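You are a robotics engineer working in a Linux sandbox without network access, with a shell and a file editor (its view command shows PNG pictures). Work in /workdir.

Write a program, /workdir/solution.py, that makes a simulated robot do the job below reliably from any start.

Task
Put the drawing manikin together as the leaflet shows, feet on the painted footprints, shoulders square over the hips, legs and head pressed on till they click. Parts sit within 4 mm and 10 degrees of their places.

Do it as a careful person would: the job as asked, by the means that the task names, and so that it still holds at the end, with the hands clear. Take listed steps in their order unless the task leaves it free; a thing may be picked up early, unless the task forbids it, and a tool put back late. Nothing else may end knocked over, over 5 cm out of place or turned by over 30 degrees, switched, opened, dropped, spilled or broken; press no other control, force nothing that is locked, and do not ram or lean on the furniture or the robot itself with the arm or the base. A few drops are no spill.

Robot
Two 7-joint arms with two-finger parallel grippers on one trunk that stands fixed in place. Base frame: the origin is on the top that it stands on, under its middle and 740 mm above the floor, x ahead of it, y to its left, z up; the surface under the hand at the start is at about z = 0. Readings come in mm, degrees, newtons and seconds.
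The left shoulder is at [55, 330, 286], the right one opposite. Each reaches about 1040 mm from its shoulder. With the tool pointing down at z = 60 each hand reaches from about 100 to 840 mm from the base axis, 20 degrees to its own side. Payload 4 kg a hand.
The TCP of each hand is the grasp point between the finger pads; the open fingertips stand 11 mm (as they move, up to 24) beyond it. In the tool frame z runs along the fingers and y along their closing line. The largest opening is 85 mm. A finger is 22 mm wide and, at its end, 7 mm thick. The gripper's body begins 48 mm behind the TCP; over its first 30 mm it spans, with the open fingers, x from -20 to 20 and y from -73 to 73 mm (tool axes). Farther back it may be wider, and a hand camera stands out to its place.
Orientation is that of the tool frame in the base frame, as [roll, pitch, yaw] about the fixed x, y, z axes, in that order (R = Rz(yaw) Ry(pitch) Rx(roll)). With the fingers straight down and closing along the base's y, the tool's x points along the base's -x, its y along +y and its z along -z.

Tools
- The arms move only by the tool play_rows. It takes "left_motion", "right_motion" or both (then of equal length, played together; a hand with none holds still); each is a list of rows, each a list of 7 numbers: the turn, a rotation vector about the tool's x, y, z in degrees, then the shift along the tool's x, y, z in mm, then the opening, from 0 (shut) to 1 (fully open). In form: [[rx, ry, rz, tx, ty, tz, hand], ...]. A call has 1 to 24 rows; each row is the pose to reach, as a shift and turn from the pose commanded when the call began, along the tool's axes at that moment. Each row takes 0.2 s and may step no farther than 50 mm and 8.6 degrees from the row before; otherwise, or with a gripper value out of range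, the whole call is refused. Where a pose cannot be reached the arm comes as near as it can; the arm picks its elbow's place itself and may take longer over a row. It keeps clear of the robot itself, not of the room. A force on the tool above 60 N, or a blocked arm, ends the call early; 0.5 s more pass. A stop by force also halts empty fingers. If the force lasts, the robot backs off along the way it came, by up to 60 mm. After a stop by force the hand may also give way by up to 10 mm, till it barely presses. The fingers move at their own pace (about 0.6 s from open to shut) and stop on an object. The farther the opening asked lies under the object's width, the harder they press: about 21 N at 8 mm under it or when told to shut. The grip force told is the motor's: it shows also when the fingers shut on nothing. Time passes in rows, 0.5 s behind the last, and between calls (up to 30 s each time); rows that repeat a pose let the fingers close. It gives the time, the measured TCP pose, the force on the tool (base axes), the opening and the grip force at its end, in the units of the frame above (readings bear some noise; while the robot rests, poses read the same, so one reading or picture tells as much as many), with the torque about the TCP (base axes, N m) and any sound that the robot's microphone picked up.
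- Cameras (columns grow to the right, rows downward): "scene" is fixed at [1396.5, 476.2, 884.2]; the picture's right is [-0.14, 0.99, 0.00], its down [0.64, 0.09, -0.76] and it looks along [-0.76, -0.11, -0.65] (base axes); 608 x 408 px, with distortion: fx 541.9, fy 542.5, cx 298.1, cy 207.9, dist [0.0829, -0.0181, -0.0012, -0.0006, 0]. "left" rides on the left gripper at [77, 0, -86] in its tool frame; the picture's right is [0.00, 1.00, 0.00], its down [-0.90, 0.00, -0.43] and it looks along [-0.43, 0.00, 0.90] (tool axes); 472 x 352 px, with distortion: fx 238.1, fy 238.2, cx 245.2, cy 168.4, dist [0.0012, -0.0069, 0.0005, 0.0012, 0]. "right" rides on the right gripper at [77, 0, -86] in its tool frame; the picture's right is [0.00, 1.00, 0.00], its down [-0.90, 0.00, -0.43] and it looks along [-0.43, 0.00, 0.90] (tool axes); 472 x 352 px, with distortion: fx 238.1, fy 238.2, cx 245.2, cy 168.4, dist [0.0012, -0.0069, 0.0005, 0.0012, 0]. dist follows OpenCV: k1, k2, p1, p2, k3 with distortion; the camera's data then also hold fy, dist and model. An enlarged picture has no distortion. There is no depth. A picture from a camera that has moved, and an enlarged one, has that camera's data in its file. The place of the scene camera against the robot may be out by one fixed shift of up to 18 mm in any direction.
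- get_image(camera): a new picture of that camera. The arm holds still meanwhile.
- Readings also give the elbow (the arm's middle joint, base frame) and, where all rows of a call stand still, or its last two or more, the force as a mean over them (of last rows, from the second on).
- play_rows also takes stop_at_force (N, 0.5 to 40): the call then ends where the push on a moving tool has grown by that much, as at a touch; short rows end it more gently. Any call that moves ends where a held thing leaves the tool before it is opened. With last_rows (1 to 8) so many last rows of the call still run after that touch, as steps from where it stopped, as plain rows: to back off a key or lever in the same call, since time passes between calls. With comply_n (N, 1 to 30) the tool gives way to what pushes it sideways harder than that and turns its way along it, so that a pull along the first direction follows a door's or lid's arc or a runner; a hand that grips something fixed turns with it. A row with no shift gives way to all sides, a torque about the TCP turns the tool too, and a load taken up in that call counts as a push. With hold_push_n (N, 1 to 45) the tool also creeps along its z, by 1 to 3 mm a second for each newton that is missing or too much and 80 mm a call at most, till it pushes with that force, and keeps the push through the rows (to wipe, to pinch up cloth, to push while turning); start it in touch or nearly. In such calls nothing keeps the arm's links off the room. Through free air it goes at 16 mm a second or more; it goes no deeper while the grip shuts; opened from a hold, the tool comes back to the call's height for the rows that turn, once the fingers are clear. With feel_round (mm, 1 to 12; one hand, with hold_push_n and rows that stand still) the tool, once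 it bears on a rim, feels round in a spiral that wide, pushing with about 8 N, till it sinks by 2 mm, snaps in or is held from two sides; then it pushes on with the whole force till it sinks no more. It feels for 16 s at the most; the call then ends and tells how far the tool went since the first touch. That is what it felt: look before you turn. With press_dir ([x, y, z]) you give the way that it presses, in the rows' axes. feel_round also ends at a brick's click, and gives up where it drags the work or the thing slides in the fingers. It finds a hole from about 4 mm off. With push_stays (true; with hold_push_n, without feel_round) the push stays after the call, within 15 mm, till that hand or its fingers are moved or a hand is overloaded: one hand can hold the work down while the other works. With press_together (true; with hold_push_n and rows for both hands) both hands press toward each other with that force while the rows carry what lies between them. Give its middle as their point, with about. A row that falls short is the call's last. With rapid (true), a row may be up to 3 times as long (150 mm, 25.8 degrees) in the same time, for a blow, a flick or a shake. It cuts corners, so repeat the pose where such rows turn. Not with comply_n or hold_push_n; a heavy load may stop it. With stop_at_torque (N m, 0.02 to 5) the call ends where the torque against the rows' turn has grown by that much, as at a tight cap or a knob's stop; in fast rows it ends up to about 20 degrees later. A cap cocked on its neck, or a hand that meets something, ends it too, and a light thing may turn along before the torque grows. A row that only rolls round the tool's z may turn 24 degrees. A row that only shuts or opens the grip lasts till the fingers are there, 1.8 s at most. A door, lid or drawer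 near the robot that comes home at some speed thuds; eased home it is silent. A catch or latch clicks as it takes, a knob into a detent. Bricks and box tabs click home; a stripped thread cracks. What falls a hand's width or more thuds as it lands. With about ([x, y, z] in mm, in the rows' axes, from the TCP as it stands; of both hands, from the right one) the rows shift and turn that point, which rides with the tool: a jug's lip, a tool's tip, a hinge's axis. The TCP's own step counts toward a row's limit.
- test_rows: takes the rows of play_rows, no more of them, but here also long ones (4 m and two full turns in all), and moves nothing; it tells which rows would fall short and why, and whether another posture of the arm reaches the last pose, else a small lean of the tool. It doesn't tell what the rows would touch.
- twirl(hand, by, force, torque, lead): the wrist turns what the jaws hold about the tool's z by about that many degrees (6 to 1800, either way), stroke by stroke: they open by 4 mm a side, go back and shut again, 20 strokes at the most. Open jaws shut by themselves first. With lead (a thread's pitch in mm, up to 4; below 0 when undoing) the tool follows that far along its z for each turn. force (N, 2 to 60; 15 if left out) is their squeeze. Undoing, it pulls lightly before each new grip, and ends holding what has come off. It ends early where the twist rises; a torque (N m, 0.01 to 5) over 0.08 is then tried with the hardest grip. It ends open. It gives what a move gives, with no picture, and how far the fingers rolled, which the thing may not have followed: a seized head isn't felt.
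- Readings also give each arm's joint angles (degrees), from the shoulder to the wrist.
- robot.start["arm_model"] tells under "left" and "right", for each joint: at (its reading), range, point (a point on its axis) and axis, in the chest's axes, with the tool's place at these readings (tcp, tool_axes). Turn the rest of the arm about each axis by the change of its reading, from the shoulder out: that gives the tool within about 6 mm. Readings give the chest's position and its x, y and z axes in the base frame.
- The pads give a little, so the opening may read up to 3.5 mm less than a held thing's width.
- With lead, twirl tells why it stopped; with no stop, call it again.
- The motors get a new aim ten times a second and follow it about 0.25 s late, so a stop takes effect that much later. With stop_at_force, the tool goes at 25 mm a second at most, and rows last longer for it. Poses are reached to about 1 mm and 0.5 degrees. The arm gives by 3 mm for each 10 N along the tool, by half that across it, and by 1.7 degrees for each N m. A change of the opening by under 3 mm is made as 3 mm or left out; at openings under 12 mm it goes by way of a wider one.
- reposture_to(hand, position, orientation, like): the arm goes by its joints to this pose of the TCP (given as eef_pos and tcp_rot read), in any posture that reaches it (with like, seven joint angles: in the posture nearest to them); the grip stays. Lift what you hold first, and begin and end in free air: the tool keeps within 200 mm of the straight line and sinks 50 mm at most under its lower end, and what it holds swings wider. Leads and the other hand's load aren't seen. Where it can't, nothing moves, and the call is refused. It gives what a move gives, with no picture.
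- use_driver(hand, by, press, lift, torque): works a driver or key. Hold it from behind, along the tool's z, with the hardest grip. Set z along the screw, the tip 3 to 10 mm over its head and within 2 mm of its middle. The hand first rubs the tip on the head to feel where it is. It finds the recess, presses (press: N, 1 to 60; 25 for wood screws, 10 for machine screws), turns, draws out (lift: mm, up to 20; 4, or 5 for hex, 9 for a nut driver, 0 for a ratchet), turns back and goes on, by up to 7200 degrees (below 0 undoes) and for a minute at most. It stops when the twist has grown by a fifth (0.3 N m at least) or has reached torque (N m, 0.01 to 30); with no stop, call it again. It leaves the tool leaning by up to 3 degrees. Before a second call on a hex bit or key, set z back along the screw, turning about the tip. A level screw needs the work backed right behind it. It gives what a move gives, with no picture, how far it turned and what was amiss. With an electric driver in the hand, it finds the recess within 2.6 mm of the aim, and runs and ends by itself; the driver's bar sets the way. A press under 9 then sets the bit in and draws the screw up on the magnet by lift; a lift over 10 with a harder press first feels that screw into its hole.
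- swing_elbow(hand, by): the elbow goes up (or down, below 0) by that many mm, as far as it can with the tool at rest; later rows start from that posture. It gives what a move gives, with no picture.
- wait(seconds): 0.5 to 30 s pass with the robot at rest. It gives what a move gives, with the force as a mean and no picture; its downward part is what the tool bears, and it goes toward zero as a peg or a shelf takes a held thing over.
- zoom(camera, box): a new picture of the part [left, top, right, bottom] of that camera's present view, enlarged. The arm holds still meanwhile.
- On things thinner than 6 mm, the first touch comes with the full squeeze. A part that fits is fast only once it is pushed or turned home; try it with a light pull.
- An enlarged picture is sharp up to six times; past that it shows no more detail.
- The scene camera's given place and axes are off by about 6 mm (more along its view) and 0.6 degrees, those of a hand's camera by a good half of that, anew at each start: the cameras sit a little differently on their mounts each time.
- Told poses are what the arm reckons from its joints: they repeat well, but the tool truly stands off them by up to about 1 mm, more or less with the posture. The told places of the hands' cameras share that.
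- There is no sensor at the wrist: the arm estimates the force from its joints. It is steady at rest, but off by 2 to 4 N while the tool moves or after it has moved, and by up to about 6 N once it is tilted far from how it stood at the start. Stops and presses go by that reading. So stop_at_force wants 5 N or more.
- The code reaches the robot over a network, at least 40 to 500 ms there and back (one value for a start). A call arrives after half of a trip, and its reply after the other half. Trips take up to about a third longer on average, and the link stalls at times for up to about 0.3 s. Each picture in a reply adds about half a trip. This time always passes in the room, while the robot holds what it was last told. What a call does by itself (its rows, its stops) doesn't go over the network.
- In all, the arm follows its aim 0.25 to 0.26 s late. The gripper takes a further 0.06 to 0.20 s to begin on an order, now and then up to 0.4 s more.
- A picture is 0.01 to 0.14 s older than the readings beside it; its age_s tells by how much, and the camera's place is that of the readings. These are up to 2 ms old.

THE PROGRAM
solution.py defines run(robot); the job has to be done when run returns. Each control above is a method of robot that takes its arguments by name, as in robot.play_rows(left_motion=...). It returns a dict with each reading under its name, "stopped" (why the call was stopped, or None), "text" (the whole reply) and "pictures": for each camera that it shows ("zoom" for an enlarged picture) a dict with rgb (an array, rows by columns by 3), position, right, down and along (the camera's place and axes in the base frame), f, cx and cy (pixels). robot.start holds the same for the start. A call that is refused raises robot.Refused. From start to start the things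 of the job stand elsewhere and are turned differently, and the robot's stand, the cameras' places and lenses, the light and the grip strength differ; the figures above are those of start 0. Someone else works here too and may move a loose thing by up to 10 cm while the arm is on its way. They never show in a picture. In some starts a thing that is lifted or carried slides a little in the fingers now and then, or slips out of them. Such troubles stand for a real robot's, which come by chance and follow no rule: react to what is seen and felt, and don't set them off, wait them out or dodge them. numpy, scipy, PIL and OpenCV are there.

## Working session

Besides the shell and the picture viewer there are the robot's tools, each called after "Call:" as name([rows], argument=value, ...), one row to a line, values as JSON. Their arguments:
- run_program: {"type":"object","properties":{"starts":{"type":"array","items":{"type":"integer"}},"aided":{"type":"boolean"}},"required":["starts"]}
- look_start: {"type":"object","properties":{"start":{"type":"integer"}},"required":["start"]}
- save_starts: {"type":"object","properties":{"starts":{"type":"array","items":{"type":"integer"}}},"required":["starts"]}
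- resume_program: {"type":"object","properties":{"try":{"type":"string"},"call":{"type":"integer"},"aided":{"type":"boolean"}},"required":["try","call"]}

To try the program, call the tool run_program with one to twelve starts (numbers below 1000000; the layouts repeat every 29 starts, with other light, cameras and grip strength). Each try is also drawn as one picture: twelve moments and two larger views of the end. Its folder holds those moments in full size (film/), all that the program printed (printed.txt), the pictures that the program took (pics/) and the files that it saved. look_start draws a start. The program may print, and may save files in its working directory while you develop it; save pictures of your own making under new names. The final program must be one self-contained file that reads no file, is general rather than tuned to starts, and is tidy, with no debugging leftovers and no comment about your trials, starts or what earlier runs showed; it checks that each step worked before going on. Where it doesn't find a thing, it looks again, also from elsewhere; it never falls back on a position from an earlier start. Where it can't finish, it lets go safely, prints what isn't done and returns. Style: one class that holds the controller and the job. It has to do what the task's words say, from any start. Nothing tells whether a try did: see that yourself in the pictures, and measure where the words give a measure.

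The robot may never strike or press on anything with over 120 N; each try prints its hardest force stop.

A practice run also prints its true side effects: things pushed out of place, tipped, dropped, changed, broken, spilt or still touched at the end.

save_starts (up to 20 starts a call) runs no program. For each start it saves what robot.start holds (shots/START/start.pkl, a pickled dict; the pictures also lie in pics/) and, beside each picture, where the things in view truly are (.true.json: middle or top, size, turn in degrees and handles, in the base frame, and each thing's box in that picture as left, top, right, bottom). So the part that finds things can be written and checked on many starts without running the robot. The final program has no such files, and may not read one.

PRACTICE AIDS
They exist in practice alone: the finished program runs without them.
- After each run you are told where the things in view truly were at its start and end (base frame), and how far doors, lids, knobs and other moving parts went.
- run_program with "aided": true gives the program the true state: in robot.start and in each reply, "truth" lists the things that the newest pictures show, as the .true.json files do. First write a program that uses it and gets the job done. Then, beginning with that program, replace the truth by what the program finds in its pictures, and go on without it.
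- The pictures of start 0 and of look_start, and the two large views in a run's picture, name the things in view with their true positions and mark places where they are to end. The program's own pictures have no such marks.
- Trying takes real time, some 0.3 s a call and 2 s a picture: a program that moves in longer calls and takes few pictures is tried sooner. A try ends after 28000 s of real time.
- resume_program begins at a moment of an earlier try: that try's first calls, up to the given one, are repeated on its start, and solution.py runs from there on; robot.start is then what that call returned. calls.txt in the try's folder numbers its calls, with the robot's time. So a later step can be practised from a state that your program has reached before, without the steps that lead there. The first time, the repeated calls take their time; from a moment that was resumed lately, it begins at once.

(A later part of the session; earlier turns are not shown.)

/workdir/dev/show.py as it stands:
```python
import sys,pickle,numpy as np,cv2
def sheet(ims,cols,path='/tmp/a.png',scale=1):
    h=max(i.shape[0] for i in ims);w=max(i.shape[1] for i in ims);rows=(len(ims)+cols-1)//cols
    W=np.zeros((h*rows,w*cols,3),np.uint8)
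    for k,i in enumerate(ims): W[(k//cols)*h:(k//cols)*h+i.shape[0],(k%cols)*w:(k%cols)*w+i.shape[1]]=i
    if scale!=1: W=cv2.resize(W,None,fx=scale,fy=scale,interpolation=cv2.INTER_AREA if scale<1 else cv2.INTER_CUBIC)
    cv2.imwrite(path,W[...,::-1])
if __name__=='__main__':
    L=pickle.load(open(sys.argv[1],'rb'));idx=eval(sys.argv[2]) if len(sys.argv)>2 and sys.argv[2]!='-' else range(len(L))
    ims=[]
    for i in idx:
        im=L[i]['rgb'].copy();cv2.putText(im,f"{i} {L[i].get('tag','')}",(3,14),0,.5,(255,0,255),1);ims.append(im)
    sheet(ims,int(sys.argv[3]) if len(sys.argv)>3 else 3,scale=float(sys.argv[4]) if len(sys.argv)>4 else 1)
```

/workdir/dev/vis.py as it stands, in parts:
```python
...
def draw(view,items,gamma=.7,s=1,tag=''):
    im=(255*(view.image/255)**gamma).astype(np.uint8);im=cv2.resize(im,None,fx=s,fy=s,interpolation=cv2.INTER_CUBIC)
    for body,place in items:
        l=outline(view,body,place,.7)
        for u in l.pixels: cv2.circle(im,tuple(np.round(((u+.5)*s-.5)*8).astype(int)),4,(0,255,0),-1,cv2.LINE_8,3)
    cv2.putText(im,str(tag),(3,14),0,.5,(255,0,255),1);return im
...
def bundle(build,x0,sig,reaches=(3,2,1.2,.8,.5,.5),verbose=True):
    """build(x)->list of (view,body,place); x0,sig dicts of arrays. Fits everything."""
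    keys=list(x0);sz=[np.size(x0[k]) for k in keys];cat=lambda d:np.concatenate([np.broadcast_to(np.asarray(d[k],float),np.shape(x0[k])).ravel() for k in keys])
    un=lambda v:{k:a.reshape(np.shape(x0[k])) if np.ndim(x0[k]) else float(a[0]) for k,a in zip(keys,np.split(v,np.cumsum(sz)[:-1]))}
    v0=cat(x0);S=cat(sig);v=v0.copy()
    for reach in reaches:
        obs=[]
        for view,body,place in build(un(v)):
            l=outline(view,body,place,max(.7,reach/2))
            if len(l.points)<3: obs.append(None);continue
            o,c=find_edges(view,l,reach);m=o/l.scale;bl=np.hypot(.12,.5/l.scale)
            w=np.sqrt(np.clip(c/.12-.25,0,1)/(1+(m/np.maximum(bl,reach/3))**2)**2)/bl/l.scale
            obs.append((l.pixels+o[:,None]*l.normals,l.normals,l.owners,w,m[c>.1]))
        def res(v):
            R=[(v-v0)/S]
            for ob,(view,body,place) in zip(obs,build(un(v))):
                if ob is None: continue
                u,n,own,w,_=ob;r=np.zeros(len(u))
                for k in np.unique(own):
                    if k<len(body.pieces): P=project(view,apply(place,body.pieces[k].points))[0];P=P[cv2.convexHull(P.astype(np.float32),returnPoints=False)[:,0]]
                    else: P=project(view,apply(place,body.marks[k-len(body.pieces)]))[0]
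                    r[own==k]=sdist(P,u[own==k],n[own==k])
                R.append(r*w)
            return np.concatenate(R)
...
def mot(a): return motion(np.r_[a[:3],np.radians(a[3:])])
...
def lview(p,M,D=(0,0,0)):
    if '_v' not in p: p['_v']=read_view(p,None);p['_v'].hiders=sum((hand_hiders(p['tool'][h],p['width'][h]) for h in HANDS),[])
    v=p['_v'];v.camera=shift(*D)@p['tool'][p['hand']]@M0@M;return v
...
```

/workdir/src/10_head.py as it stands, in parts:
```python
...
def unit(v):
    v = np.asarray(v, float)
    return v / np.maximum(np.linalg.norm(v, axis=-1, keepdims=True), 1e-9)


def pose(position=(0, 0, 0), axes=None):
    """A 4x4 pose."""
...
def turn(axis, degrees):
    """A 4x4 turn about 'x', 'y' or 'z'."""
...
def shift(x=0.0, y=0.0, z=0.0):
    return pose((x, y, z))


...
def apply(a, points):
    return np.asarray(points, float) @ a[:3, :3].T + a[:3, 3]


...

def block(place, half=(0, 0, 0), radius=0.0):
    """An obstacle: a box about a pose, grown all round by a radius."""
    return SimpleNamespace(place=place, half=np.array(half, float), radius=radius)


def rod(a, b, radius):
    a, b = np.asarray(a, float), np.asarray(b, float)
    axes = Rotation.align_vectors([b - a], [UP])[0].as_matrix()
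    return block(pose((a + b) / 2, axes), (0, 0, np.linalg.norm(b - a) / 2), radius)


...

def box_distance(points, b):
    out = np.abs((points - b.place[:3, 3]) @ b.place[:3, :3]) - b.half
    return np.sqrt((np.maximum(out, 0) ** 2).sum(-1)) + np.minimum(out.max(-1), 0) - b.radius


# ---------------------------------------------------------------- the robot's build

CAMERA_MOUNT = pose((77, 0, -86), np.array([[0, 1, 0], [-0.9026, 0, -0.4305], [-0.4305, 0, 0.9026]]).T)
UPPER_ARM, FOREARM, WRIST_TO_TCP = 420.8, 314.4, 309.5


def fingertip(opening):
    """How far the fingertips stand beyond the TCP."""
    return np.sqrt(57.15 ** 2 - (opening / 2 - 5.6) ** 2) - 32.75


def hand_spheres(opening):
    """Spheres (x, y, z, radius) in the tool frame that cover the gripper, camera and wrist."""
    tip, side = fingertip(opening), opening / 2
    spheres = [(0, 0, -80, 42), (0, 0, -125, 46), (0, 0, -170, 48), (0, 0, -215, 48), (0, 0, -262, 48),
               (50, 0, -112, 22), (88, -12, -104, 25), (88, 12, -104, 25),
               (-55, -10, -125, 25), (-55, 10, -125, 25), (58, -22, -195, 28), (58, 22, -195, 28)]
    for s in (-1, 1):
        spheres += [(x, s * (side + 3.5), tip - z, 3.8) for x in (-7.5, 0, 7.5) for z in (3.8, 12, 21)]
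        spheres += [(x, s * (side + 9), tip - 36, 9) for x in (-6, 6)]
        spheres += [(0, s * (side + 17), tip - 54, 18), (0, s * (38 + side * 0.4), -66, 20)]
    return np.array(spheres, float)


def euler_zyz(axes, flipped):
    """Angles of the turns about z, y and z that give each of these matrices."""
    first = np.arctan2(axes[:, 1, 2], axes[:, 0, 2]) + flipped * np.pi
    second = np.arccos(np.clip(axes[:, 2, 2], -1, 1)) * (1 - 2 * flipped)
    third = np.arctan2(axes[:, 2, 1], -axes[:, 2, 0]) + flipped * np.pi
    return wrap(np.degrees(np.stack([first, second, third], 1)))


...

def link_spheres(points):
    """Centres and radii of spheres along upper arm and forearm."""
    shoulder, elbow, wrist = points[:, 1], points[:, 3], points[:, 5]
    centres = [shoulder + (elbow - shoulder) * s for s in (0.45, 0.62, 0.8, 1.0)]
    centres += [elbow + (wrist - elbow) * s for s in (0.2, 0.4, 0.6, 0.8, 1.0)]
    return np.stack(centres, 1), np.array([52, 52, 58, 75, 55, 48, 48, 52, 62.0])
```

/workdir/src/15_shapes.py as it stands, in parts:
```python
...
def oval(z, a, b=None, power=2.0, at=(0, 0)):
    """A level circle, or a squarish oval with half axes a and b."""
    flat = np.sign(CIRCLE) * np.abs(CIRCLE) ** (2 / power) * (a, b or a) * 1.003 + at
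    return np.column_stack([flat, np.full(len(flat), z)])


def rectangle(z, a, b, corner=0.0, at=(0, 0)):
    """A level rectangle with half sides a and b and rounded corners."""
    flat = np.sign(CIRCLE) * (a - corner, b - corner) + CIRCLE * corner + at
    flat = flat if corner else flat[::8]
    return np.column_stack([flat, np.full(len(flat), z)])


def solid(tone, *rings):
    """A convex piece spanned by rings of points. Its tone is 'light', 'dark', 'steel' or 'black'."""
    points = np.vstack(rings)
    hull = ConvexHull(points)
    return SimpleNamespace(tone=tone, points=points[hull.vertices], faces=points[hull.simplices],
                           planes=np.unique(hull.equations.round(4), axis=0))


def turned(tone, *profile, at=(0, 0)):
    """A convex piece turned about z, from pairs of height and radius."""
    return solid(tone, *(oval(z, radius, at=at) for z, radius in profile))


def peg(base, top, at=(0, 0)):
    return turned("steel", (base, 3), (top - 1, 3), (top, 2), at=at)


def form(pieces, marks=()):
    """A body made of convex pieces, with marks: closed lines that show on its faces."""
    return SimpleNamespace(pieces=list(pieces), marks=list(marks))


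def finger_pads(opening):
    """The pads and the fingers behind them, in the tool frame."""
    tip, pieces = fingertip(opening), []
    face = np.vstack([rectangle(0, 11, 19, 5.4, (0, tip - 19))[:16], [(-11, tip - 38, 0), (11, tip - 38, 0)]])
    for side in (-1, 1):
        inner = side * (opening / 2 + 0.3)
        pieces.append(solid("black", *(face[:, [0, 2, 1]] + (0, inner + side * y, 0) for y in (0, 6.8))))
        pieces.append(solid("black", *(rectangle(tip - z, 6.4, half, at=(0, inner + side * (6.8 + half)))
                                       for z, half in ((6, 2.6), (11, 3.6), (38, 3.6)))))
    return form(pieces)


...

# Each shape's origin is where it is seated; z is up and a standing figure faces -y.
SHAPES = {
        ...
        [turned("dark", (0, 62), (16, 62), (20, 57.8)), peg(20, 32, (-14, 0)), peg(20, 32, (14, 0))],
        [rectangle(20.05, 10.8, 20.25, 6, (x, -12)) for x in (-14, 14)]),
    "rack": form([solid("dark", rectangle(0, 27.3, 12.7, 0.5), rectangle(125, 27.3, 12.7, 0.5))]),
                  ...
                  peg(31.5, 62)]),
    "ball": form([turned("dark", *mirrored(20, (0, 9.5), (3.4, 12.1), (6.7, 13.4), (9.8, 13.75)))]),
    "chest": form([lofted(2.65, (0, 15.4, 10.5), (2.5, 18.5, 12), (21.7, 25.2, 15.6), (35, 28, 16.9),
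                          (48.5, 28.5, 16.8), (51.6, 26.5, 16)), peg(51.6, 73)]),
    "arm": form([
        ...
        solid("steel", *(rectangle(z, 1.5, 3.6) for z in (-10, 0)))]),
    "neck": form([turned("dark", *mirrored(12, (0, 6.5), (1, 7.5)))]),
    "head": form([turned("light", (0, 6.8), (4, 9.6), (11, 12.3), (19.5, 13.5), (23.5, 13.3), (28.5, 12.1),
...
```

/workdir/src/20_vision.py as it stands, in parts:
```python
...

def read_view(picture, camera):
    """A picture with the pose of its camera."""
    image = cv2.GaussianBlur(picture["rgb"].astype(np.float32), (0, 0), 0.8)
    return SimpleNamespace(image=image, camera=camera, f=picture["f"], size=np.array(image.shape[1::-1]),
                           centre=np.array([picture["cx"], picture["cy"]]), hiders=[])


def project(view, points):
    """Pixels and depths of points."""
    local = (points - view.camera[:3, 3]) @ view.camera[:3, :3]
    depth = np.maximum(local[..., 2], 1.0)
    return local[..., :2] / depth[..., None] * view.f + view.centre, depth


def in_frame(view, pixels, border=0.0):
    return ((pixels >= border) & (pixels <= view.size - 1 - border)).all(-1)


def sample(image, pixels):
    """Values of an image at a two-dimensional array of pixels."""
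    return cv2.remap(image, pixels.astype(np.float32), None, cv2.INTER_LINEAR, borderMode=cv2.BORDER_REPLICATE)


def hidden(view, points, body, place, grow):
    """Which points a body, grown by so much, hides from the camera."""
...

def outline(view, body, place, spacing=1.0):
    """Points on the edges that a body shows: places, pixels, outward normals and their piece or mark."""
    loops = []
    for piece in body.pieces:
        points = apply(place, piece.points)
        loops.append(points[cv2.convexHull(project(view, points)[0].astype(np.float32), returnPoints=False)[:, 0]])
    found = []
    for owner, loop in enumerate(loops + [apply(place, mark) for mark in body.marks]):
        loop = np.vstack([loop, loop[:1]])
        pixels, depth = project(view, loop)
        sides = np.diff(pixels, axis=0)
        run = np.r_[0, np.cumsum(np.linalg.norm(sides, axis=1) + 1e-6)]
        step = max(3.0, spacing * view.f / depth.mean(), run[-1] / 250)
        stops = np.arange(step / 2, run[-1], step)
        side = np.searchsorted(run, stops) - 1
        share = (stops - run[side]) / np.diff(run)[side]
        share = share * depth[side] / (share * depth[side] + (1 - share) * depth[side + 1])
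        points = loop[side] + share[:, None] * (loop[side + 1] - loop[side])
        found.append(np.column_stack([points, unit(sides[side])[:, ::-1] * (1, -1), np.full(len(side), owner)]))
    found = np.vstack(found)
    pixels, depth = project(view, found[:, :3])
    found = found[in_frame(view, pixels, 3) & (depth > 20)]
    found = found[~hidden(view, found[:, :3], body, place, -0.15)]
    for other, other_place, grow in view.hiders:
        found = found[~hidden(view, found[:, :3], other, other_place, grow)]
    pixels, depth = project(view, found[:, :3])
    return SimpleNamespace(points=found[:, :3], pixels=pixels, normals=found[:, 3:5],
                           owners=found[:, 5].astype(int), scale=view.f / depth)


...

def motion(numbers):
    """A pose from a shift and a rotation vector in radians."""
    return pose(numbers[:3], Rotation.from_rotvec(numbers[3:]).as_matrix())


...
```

```bash
cd /workdir; python3 - <<'E'
s=open('src/10_head.py').read()
a=s.index('def block(');b=s.index('def rod(')
s=s[:a]+'''def block(place, half, corner=0.0):
    """An obstacle: a box about a pose, with its four edges along z rounded."""
    return SimpleNamespace(place=place, half=np.array(half, float) - (corner, corner, 0), corner=corner)


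'''+s[b:]
s=s.replace("(0, 0, np.linalg.norm(b - a) / 2), radius)","(radius, radius, np.linalg.norm(b - a) / 2), radius)")
a=s.index('def box_distance(');b=s.index("# ---------------------------------------------------------------- the robot's build")
s=s[:a]+'''def box_distance(points, b):
    out = np.abs((points - b.place[:3, 3]) @ b.place[:3, :3]) - b.half
    return corner_distance(corner_distance(out[..., 0], out[..., 1]) - b.corner, out[..., 2])


def corner_distance(a, b):
    return np.hypot(np.maximum(a, 0), np.maximum(b, 0)) + np.minimum(np.maximum(a, b), 0)


def carry(poses, points):
    """Points (k, 3) as each of some poses (n, 4, 4) places them: (n, k, 3)."""
    return points @ poses[:, :3, :3].transpose(0, 2, 1) + poses[:, None, :3, 3]


'''+s[b:]
a=s.index('def hand_spheres(');b=s.index('def euler_zyz(')
s=s[:a]+'''def hand_spheres(opening):
    """Spheres (x, y, z, radius) in the tool frame that cover the gripper, its camera and the wrist."""
    tip, side = fingertip(opening), opening / 2
    spheres = [(0, 0, -z, 43) for z in (90, 120, 150, 185, 220, 255)]
    spheres += [(55, 0, -112, 14), (84, 0, -97, 24), (-43, 0, -90, 23), (-43, 0, -110, 23)]
    for s in (-1, 1):
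        spheres += [(x, s * (side + 3.6), tip - z, 3.6) for x in (-7.4, 7.4) for z in (5, 11, 18, 26, 34)]
        spheres += [(x, s * (side + 3.6), tip - 3.6, 3.6) for x in (-6, 0, 6)]
        spheres += [(0, s * (side + 7.5), tip - z, 7.5) for z in (13, 22, 31)]
        spheres += [(x, s * (side + 15), tip - 47, 12) for x in (-8, 8)]
        spheres += [(0, s * (side + 65) / 2, (tip - 112) / 2, 19), (0, s * 54, -70, 21), (0, s * 18, -67, 22),
                    (62, s * 26, -156, 28)]
    return np.array(spheres, float)


'''+s[b:]
a=s.index('def link_spheres(')
s=s[:a]+'''def link_spheres(points, axes):
    """Centres and radii of spheres along upper arm and forearm and round the rims of the elbow's drum."""
    shoulder, elbow, wrist, hinge = points[:, 1], points[:, 3], points[:, 5], axes[:, 3]
    centres = [shoulder + (elbow - shoulder) * s for s in (0.45, 0.6, 0.75, 0.88, 1.0)]
    centres += [elbow + (wrist - elbow) * s for s in (0.2, 0.4, 0.6, 0.8, 1.0)]
    radii = [48, 50, 55, 58, 48, 55, 50, 46, 50, 60]
    along = axes[:, 2]
    across = np.cross(hinge, along)
    centres += [elbow + s * hinge + 32 * (np.cos(a) * along + np.sin(a) * across)
                for s in (-51, 51) for a in np.arange(8) * np.pi / 4]
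    return np.stack(centres, 1), np.array(radii + [16.0] * 16)
'''
open('src/10_head.py','w').write(s)

s=open('src/15_shapes.py').read()
a=s.index('def form(');b=s.index('def finger_pads(')
s=s[:a]+'''def mark(tone, ring, lift=0.05):
    """A line on a level face; lift leads from it up, or down, to the open air."""
    return SimpleNamespace(tone=tone, points=ring, lift=np.array([0, 0, lift]))


def form(pieces, marks=()):
    """A body made of convex pieces, with the marks that show on its faces."""
    pieces = list(pieces)
    return SimpleNamespace(pieces=pieces, marks=list(marks), points=np.vstack([p.points for p in pieces]))


def body_blocks(body, place):
    """Obstacles that cover a body."""
    blocks = []
    for piece in body.pieces:
        low, high = piece.points.min(0), piece.points.max(0)
        half, middle = (high - low) / 2, (high + low) / 2
        cut = half[0] + half[1] - np.abs(piece.points - middle)[:, :2].sum(1).max()
        blocks.append(block(place @ pose(middle), half, min(cut / 0.586, *half[:2])))
    return blocks


def body_spheres(body, place):
    """Spheres (x, y, z, radius) that fill a body."""
    spheres = []
    for piece in body.pieces:
        low, high = piece.points.min(0), piece.points.max(0)
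        radius = max((high - low).min() / 2, 2.0)
        spans = np.maximum(high - low - 2 * radius, 0)
        steps = [m + np.linspace(-s, s, int(np.ceil(s / radius - 0.1)) + 1) / 2 for m, s in zip((low + high) / 2, spans)]
        spheres += [(*centre, radius) for centre in apply(place, np.stack(np.meshgrid(*steps), -1).reshape(-1, 3))]
    return np.array(spheres)


'''+s[b:]
s=s.replace("[rectangle(20.05, 10.8, 20.25, 6, (x, -12)) for x in (-14, 14)]","[mark(\"white\", rectangle(20, 10.8, 20.25, 6, (x, -12))) for x in (-14, 14)]")
s=s.replace('''(9.8, 13.75)))]),''','''(9.8, 13.75)))],
                 bore(20)),''')
s=s.replace('''(1, 7.5)))]),''','''(1, 7.5)))], bore(12)),''')
s=s.replace('''peg(51.6, 73)]),''','''peg(51.6, 73)],
                  [mark("hole", rectangle(50.3, 1.9, 4.3, at=(x, 0)), 1.4) for x in (-19.5, 19.5)]),''')
s=s.replace('''# Each shape's origin''','''def bore(height):
    """The marks of a countersunk hole through a part."""
    return [mark("hole", oval(1.3, 3.3), -1.4), mark("hole", oval(height - 1.3, 3.3), 1.4)]


# Each shape's origin''')
open('src/15_shapes.py','w').write(s)

s=open('src/20_vision.py').read()
a=s.index('def read_view(');b=s.index('def project(')
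s=s[:a]+'''# How warmth and brightness tend to drop across the outline of each tone.
EDGE_SIGNS = {"light": (1, 0), "dark": (1, 0), "steel": (-0.5, 0), "black": (0, -1), "white": (-1, 1),
              "hole": (0, -1), "crease": (0, 0)}


def tints(colours):
    """Log ratios of red to green and of green to blue."""
    return -np.diff(np.log(colours + 4), axis=-1)


def read_view(picture, camera, grey=(0, 0)):
    """A picture with its camera's pose and a map from -1 to 1 of where it shows wood; grey is the board's tint."""
    rgb = picture["rgb"].astype(np.float32)
    smooth = cv2.GaussianBlur(rgb, (0, 0), 1.2)
    warmer = ((tints(smooth) - grey - (0.155, 0.245)) / 0.03).max(2)
    wood = np.clip(warmer, -1, 1) * np.clip((smooth.mean(2) - 10) / 25, 0, 1)
    return SimpleNamespace(image=cv2.GaussianBlur(rgb, (0, 0), 0.8), wood=wood.astype(np.float32), camera=camera,
                           f=picture["f"], centre=np.array([picture["cx"], picture["cy"]]),
                           size=np.array(rgb.shape[1::-1]), hiders=[])


'''+s[b:]
a=s.index('def outline(');b=s.index('def motion(')
s=s[:a]+'''def in_sight(view, points):
    """Which points are in the picture and behind nothing else that is known."""
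    pixels, depth = project(view, points)
    seen = in_frame(view, pixels, 3) & (depth > 20)
    for body, place, grow in view.hiders:
        seen[seen] = ~hidden(view, points[seen], body, place, grow)
    return seen


def outline(view, body, place, spacing=1.0):
    """Points on the edges that a body shows, with their pixels, outward normals and piece or mark."""
    found, lifts = [], [np.zeros(3)] * len(body.pieces) + [place[:3, :3] @ m.lift for m in body.marks]
    for owner, item in enumerate(body.pieces + body.marks):
        loop = apply(place, item.points)
        pixels, depth = project(view, loop)
        order = cv2.convexHull(pixels.astype(np.float32), returnPoints=False)[:, 0]
        loop, pixels, depth = (a[np.r_[order, order[0]]] for a in (loop, pixels, depth))
        sides = np.diff(pixels, axis=0)
        run = np.r_[0, np.cumsum(np.linalg.norm(sides, axis=1) + 1e-6)]
        step = max(3.0, spacing * view.f / depth.mean(), run[-1] / 250)
        stops = np.arange(step / 2, run[-1], step)
        side = np.searchsorted(run, stops) - 1
        share = (stops - run[side]) / np.diff(run)[side]
        share = share * depth[side] / (share * depth[side] + (1 - share) * depth[side + 1])
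        points = loop[side] + share[:, None] * (loop[side + 1] - loop[side])
        normals, plain = unit(sides[side])[:, ::-1] * (1, -1), np.ones(len(side), bool)
        if lifts[owner].any():
            sunk = project(view, points + lifts[owner])[0] - project(view, points)[0]
            plain = (sunk * normals).sum(1) > -1.2 * view.f / depth.mean()
            plain &= unit(view.camera[:3, 3] - loop[0]) @ unit(lifts[owner]) > 0.3
        found.append(np.column_stack([points, normals, np.full(len(side), owner)])[plain])
    found = np.vstack(found)
    found = found[in_sight(view, found[:, :3])]
    found = found[~hidden(view, found[:, :3] + np.array(lifts)[found[:, 5].astype(int)], body, place, -0.15)]
    pixels, depth = project(view, found[:, :3])
    owners, signs = found[:, 5].astype(int), np.array([EDGE_SIGNS[item.tone] for item in body.pieces + body.marks])
    return SimpleNamespace(points=found[:, :3], pixels=pixels, normals=found[:, 3:5], owners=owners,
                           signs=signs[owners], scale=view.f / depth)


def find_edges(view, line, reach):
    """For outline points, how many mm outward the best edge within reach lies, and how far to trust it."""
    span = max(2.5, reach * np.median(line.scale))
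    step = max(0.5, span / 14)
    offsets = np.arange(-np.ceil(span / step) - 2, np.ceil(span / step) + 3) * step
    across = line.pixels[:, None] + offsets[:, None] * line.normals[:, None]
    sideways = line.normals[:, None, ::-1] * (1.5, -1.5)
    colours = sum(sample(view.image, across + s * sideways) for s in (-1, 0, 1)) / 3
    drop = colours[:, :-4] - colours[:, 4:] if step < 0.8 else colours[:, 1:-3] - colours[:, 3:-1]
    drop /= 25 + colours.mean((1, 2), keepdims=True)
    tint = tints(colours + 8)
    fading = tint[:, :-4] - tint[:, 4:]
    contrast = np.hypot(np.abs(drop).mean(2), 1.5 * np.linalg.norm(fading, axis=2))
    expected = line.signs[:, :1] * (fading @ (1, 0.5)) / 0.06 + line.signs[:, 1:] * drop.mean(2) / 0.15
    fitting = (1 + np.clip(expected, -0.85, 2))[:, 1:-1]
    offsets, inner = offsets[3:-3], contrast[:, 1:-1]
    peaks = (inner >= contrast[:, :-2]) & (inner >= contrast[:, 2:])
    merit = peaks * np.sqrt(inner) * fitting * np.exp(-0.5 * (offsets / span) ** 2)
    best, rows = merit.argmax(1), np.arange(len(merit))
    before, top, after = (contrast[rows, best + i] for i in range(3))
    fine = np.clip(0.5 * (after - before) / np.maximum(2 * top - before - after, 1e-6), -0.5, 0.5)
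    misses = (offsets[best] + fine * step) / line.scale
    trust = peaks.any(1) * np.clip(top / 0.12 - 0.25, 0, 1) * np.minimum(fitting[rows, best] / 2, 1)
    return misses, trust * in_sight(view, line.points + misses[:, None] * line.normals @ view.camera[:3, :2].T)


def edge_equations(view, body, place, reach):
    """Weighted outline points: how each one's edge moves as the point does, and how far it has to."""
    line = outline(view, body, place, max(1.0, reach / 2))
    if len(line.points) < 3:
        return np.empty((0, 3)), np.empty((0, 3)), np.empty(0)
    misses, trust = find_edges(view, line, reach)
    slant = ((line.pixels - view.centre) * line.normals).sum(1) / view.f
    pulls = np.column_stack([line.normals, -slant]) @ view.camera[:3, :3].T
    blur = np.hypot(0.12, 0.5 / line.scale)
    weights = np.sqrt(trust) / (1 + (misses / np.maximum(blur, reach / 3)) ** 2) / (3 * blur)
    return line.points, pulls * weights[:, None], misses * weights


'''+s[b:]
s+='''

def agreement(views, body, place):
    """The share of a body's visible outline that lies on edges, and that outline's length."""
    good = length = 0.0
    for view in views:
        line = outline(view, body, place)
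        if len(line.points) > 2:
            misses, trust = find_edges(view, line, 1.2)
            each = np.maximum(1.0, 3 / line.scale)
            good += each @ ((trust > 0.15) & (np.abs(misses) < np.hypot(0.45, 0.9 / line.scale)))
            length += each.sum()
    return good / max(length, 1.0), length
'''
open('src/20_vision.py','w').write(s)

s=open('dev/vis.py').read()
s=s.replace('''o,c=find_edges(view,l,reach);m=o/l.scale;bl=np.hypot(.12,.5/l.scale)
            w=np.sqrt(np.clip(c/.12-.25,0,1)/(1''','''m,c=find_edges(view,l,reach);o=m*l.scale;bl=np.hypot(.12,.5/l.scale)
            w=np.sqrt(c/(1''')
s=s.replace("body.marks[k-len(body.pieces)]))","body.marks[k-len(body.pieces)].points))")
open('dev/vis.py','w').write(s)
E
cat > /tmp/t.py <<'E'
import sys;sys.path.insert(0,'/workdir/dev')
from vis import *
def rack(x):
    a,b,H,c=x['rack'];s=x['slot']
    return form([solid('dark',rectangle(0,a,b,c),rectangle(H,a,b,c))],[mark('crease',rectangle(H,s[1],s[2],at=(k*s[0],0))) for k in(-1,1)]+[mark('crease',rectangle(H,a,b,c))])
def arm(x):
    o=x['o'];z=x['z'];at=(o,0)
    k=x['ball'];P=[turned('dark',(z[0],k[0]),*k[1:9].reshape(-1,2),(z[1],k[9]),at=at)]
    k=x['upper'];P.append(turned('light',(z[1],k[0]),(k[1],k[2]),(z[2],k[3]),at=at))
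    k=x['elbow'];P.append(turned('dark',(z[2],k[0]),(k[1],k[2]),(k[3],k[2]),(z[3],k[0]),at=at))
    k=x['fore'];P.append(turned('light',(z[3],k[0]),(k[1],k[2]),(z[4],k[3]),at=at))
    k=x['hand'];P.append(solid('light',oval(z[4],k[0],k[1],at=at),oval(k[2],k[3],k[4],at=at),oval(k[5],k[6],k[7],at=at),oval(z[5],k[8],k[9],at=at)))
    k=x['hook'];P.append(solid('steel',*(rectangle(h,(o+k[0])/2,k[1],at=((o-k[0])/2,0)) for h in (0,k[2]))))
    P.append(solid('steel',*(rectangle(h,k[0],k[1]) for h in (-10,0))))
    return form(P)
x0=dict(rack=[27.3,12.7,125,.5],slot=[19.5,3.1,5.1],o=19,z=[5.8,-12,-48.4,-56.6,-90.2,-113],ball=[4,2,7.6,-1.5,9.2,-4.5,9.5,-8,9.2,7],upper=[7.6,-26,7.9,5.9],elbow=[4.3,-50.7,6,-54.3],fore=[6,-67,6.5,4.2],hand=[2.5,3.4,-98,4,6.2,-107.5,3.6,5.7,2,3],hook=[1.5,3.6,3],G=np.array([[0.41, -1.36, 0.7, 0,0,1], [-0.52, -2, 3, 0,0,0]]),A=np.array([[20,0,0,0,3,0]]*2,float))
sig={k:.7 for k in x0};sig['G']=[2,2,2,.3,.3,.5];sig['A']=[.5,.5,.01,.5,1,1];sig['rack']=[1,1,.01,.5]
import copy
def build(x):
    R=[];a=arm(x);r=rack(x)
    for i in range(10,18):
        P=pose([217,-207,10])@turn('z',135)@mot(x['G'][int(i>13)]);v=lview(L9[i],ML9);A=[P@turn('z',180*j)@shift(0,0,125.3)@mot(x['A'][j]) for j in(0,1)]
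        w=copy.copy(v);w.hiders=v.hiders+[(a,Q,.2) for Q in A];R.append((w,r,P))
        w=copy.copy(v);w.hiders=v.hiders+[(r,P,0)];R+=[(w,a,Q) for Q in A]
    return R
x=bundle(build,x0,sig,(2,2,1.5,1.2,.8,.5,.5))
R=build(x);ims=[]
for i in range(8):
    ims.append(np.minimum.reduce([draw(v,[(b,P)],.6) for v,b,P in R[3*i:3*i+3]]))
sheet(ims,4)
E
sed -i 's/,4,(0,255,0),-1,cv2.LINE_8,3)/,6,(0,0,255),-1,cv2.LINE_8,3)/' dev/vis.py; time python3 /tmp/t.py 1
```

```text
median miss per view [ 0.06  0.08  0.14  0.08 -1.    0.08  0.05 -1.    0.09  0.02 -1.    0.02  0.14  0.06  0.18  0.05 -1.    0.03  0.02 -1.    0.03  0.05 -1.    0.04]
rack [27.11, 13.01, 125.0, 0.91]   +- 0.18
slot [19.17, 3.21, 5.16]   +- 0.09
o 19.72   +- 0.11
z [6.12, -11.48, -48.42, -56.45, -89.5, -112.67]   +- 0.28
ball [4.03, 2.55, 8.02, -1.96, 9.35, -4.11, 9.41, -7.39, 9.01, 7.69]   +- 0.52
upper [7.59, -25.87, 8.01, 5.97]   +- 0.27
elbow [3.41, -50.19, 6.08, -54.83]   +- 0.23
fore [6.06, -66.37, 6.59, 4.2]   +- 0.25
hand [2.48, 3.35, -97.58, 3.97, 6.74, -106.77, 3.58, 5.98, 1.79, 2.98]   +- 0.67
hook [1.96, 3.69, 3.36]   +- 0.1
G [[0.48, -2.72, 0.69, 0.52, 0.09, 0.58], [-0.98, -1.59, 2.51, -0.06, -0.12, 0.18]]   +- 0.48
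A [[20.48, 0.29, -0.0, 0.24, 3.09, -0.98], [20.39, -0.36, 0.0, -0.03, 3.14, 0.51]]   +- 0.39
real	0m9.625s
user	0m10.236s
sys	0m0.182s
```

View /tmp/a.png

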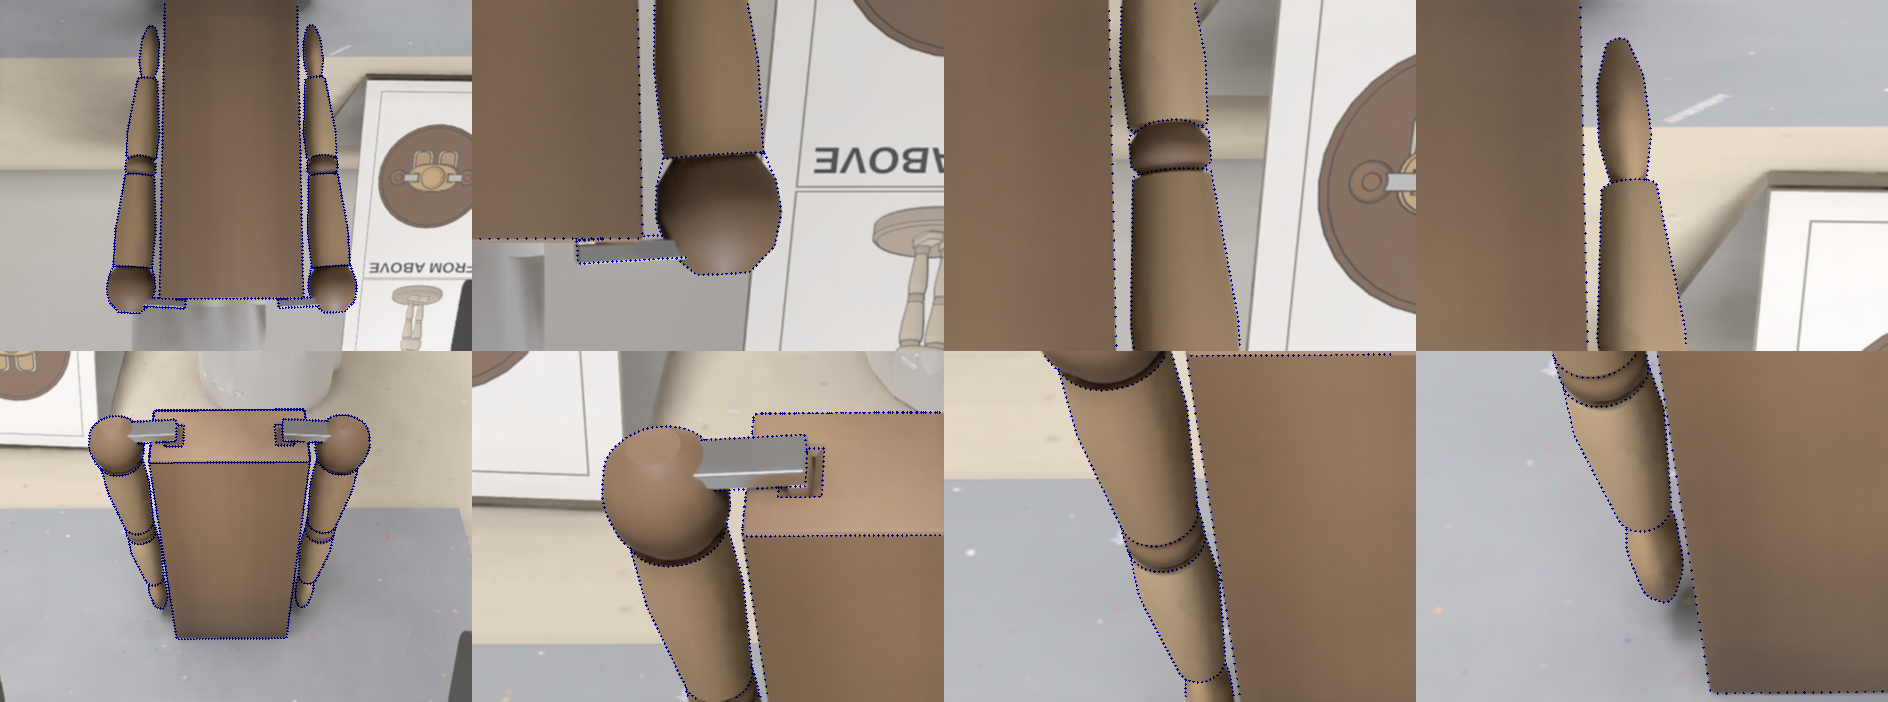

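```bash
cd /workdir; ls -la . src dev runs | head -100
```

```text
.:
total 44
drwxr-xr-x  8 agent agent 4096 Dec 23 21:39 .
drwxr-xr-x 22 root  root  4096 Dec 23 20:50 ..
drwxr-xr-x  3 agent agent 4096 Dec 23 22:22 dev
drwxr-xr-x  2 agent agent 4096 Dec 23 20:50 pics
drwxr-xr-x  8 agent agent 4096 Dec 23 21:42 runs
drwxr-xr-x 57 agent agent 4096 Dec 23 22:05 shots
-rw-r--r--  1 agent agent 3342 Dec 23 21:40 solution.py
drwxr-xr-x  2 agent agent 4096 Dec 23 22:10 src
drwxr-xr-x  3 agent agent 4096 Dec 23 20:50 start0

dev:
total 48
drwxr-xr-x 3 agent agent 4096 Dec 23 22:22 .
drwxr-xr-x 8 agent agent 4096 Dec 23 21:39 ..
drwxr-xr-x 2 agent agent 4096 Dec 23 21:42 __pycache__
-rw-r--r-- 1 agent agent 4652 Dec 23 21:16 base.py
-rw-r--r-- 1 agent agent 3186 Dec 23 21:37 exp.py
-rw-r--r-- 1 agent agent 1629 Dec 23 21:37 fake.py
-rw-r--r-- 1 agent agent  935 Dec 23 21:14 kin0.py
-rw-r--r-- 1 agent agent  947 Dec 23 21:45 rectify.py
-rw-r--r-- 1 agent agent  875 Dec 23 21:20 show.py
-rw-r--r-- 1 agent agent 6574 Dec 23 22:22 vis.py

runs:
total 32
drwxr-xr-x 8 agent agent 4096 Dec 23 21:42 .
drwxr-xr-x 8 agent agent 4096 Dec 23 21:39 ..
drwxr-xr-x 4 agent agent 4096 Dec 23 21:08 003_start6
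drwxr-xr-x 4 agent agent 4096 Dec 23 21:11 004_start6
drwxr-xr-x 4 agent agent 4096 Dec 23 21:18 006_start6
drwxr-xr-x 4 agent agent 4096 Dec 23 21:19 007_start6
drwxr-xr-x 4 agent agent 4096 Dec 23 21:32 008_start6
drwxr-xr-x 4 agent agent 4096 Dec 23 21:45 009_start18

src:
total 56
drwxr-xr-x 2 agent agent  4096 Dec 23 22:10 .
drwxr-xr-x 8 agent agent  4096 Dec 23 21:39 ..
-rw-r--r-- 1 agent agent 11115 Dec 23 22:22 10_head.py
-rw-r--r-- 1 agent agent  7087 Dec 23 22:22 15_shapes.py
-rw-r--r-- 1 agent agent  9165 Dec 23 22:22 20_vision.py
-rw-r--r-- 1 agent agent 12581 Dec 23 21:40 30_motion.py
```

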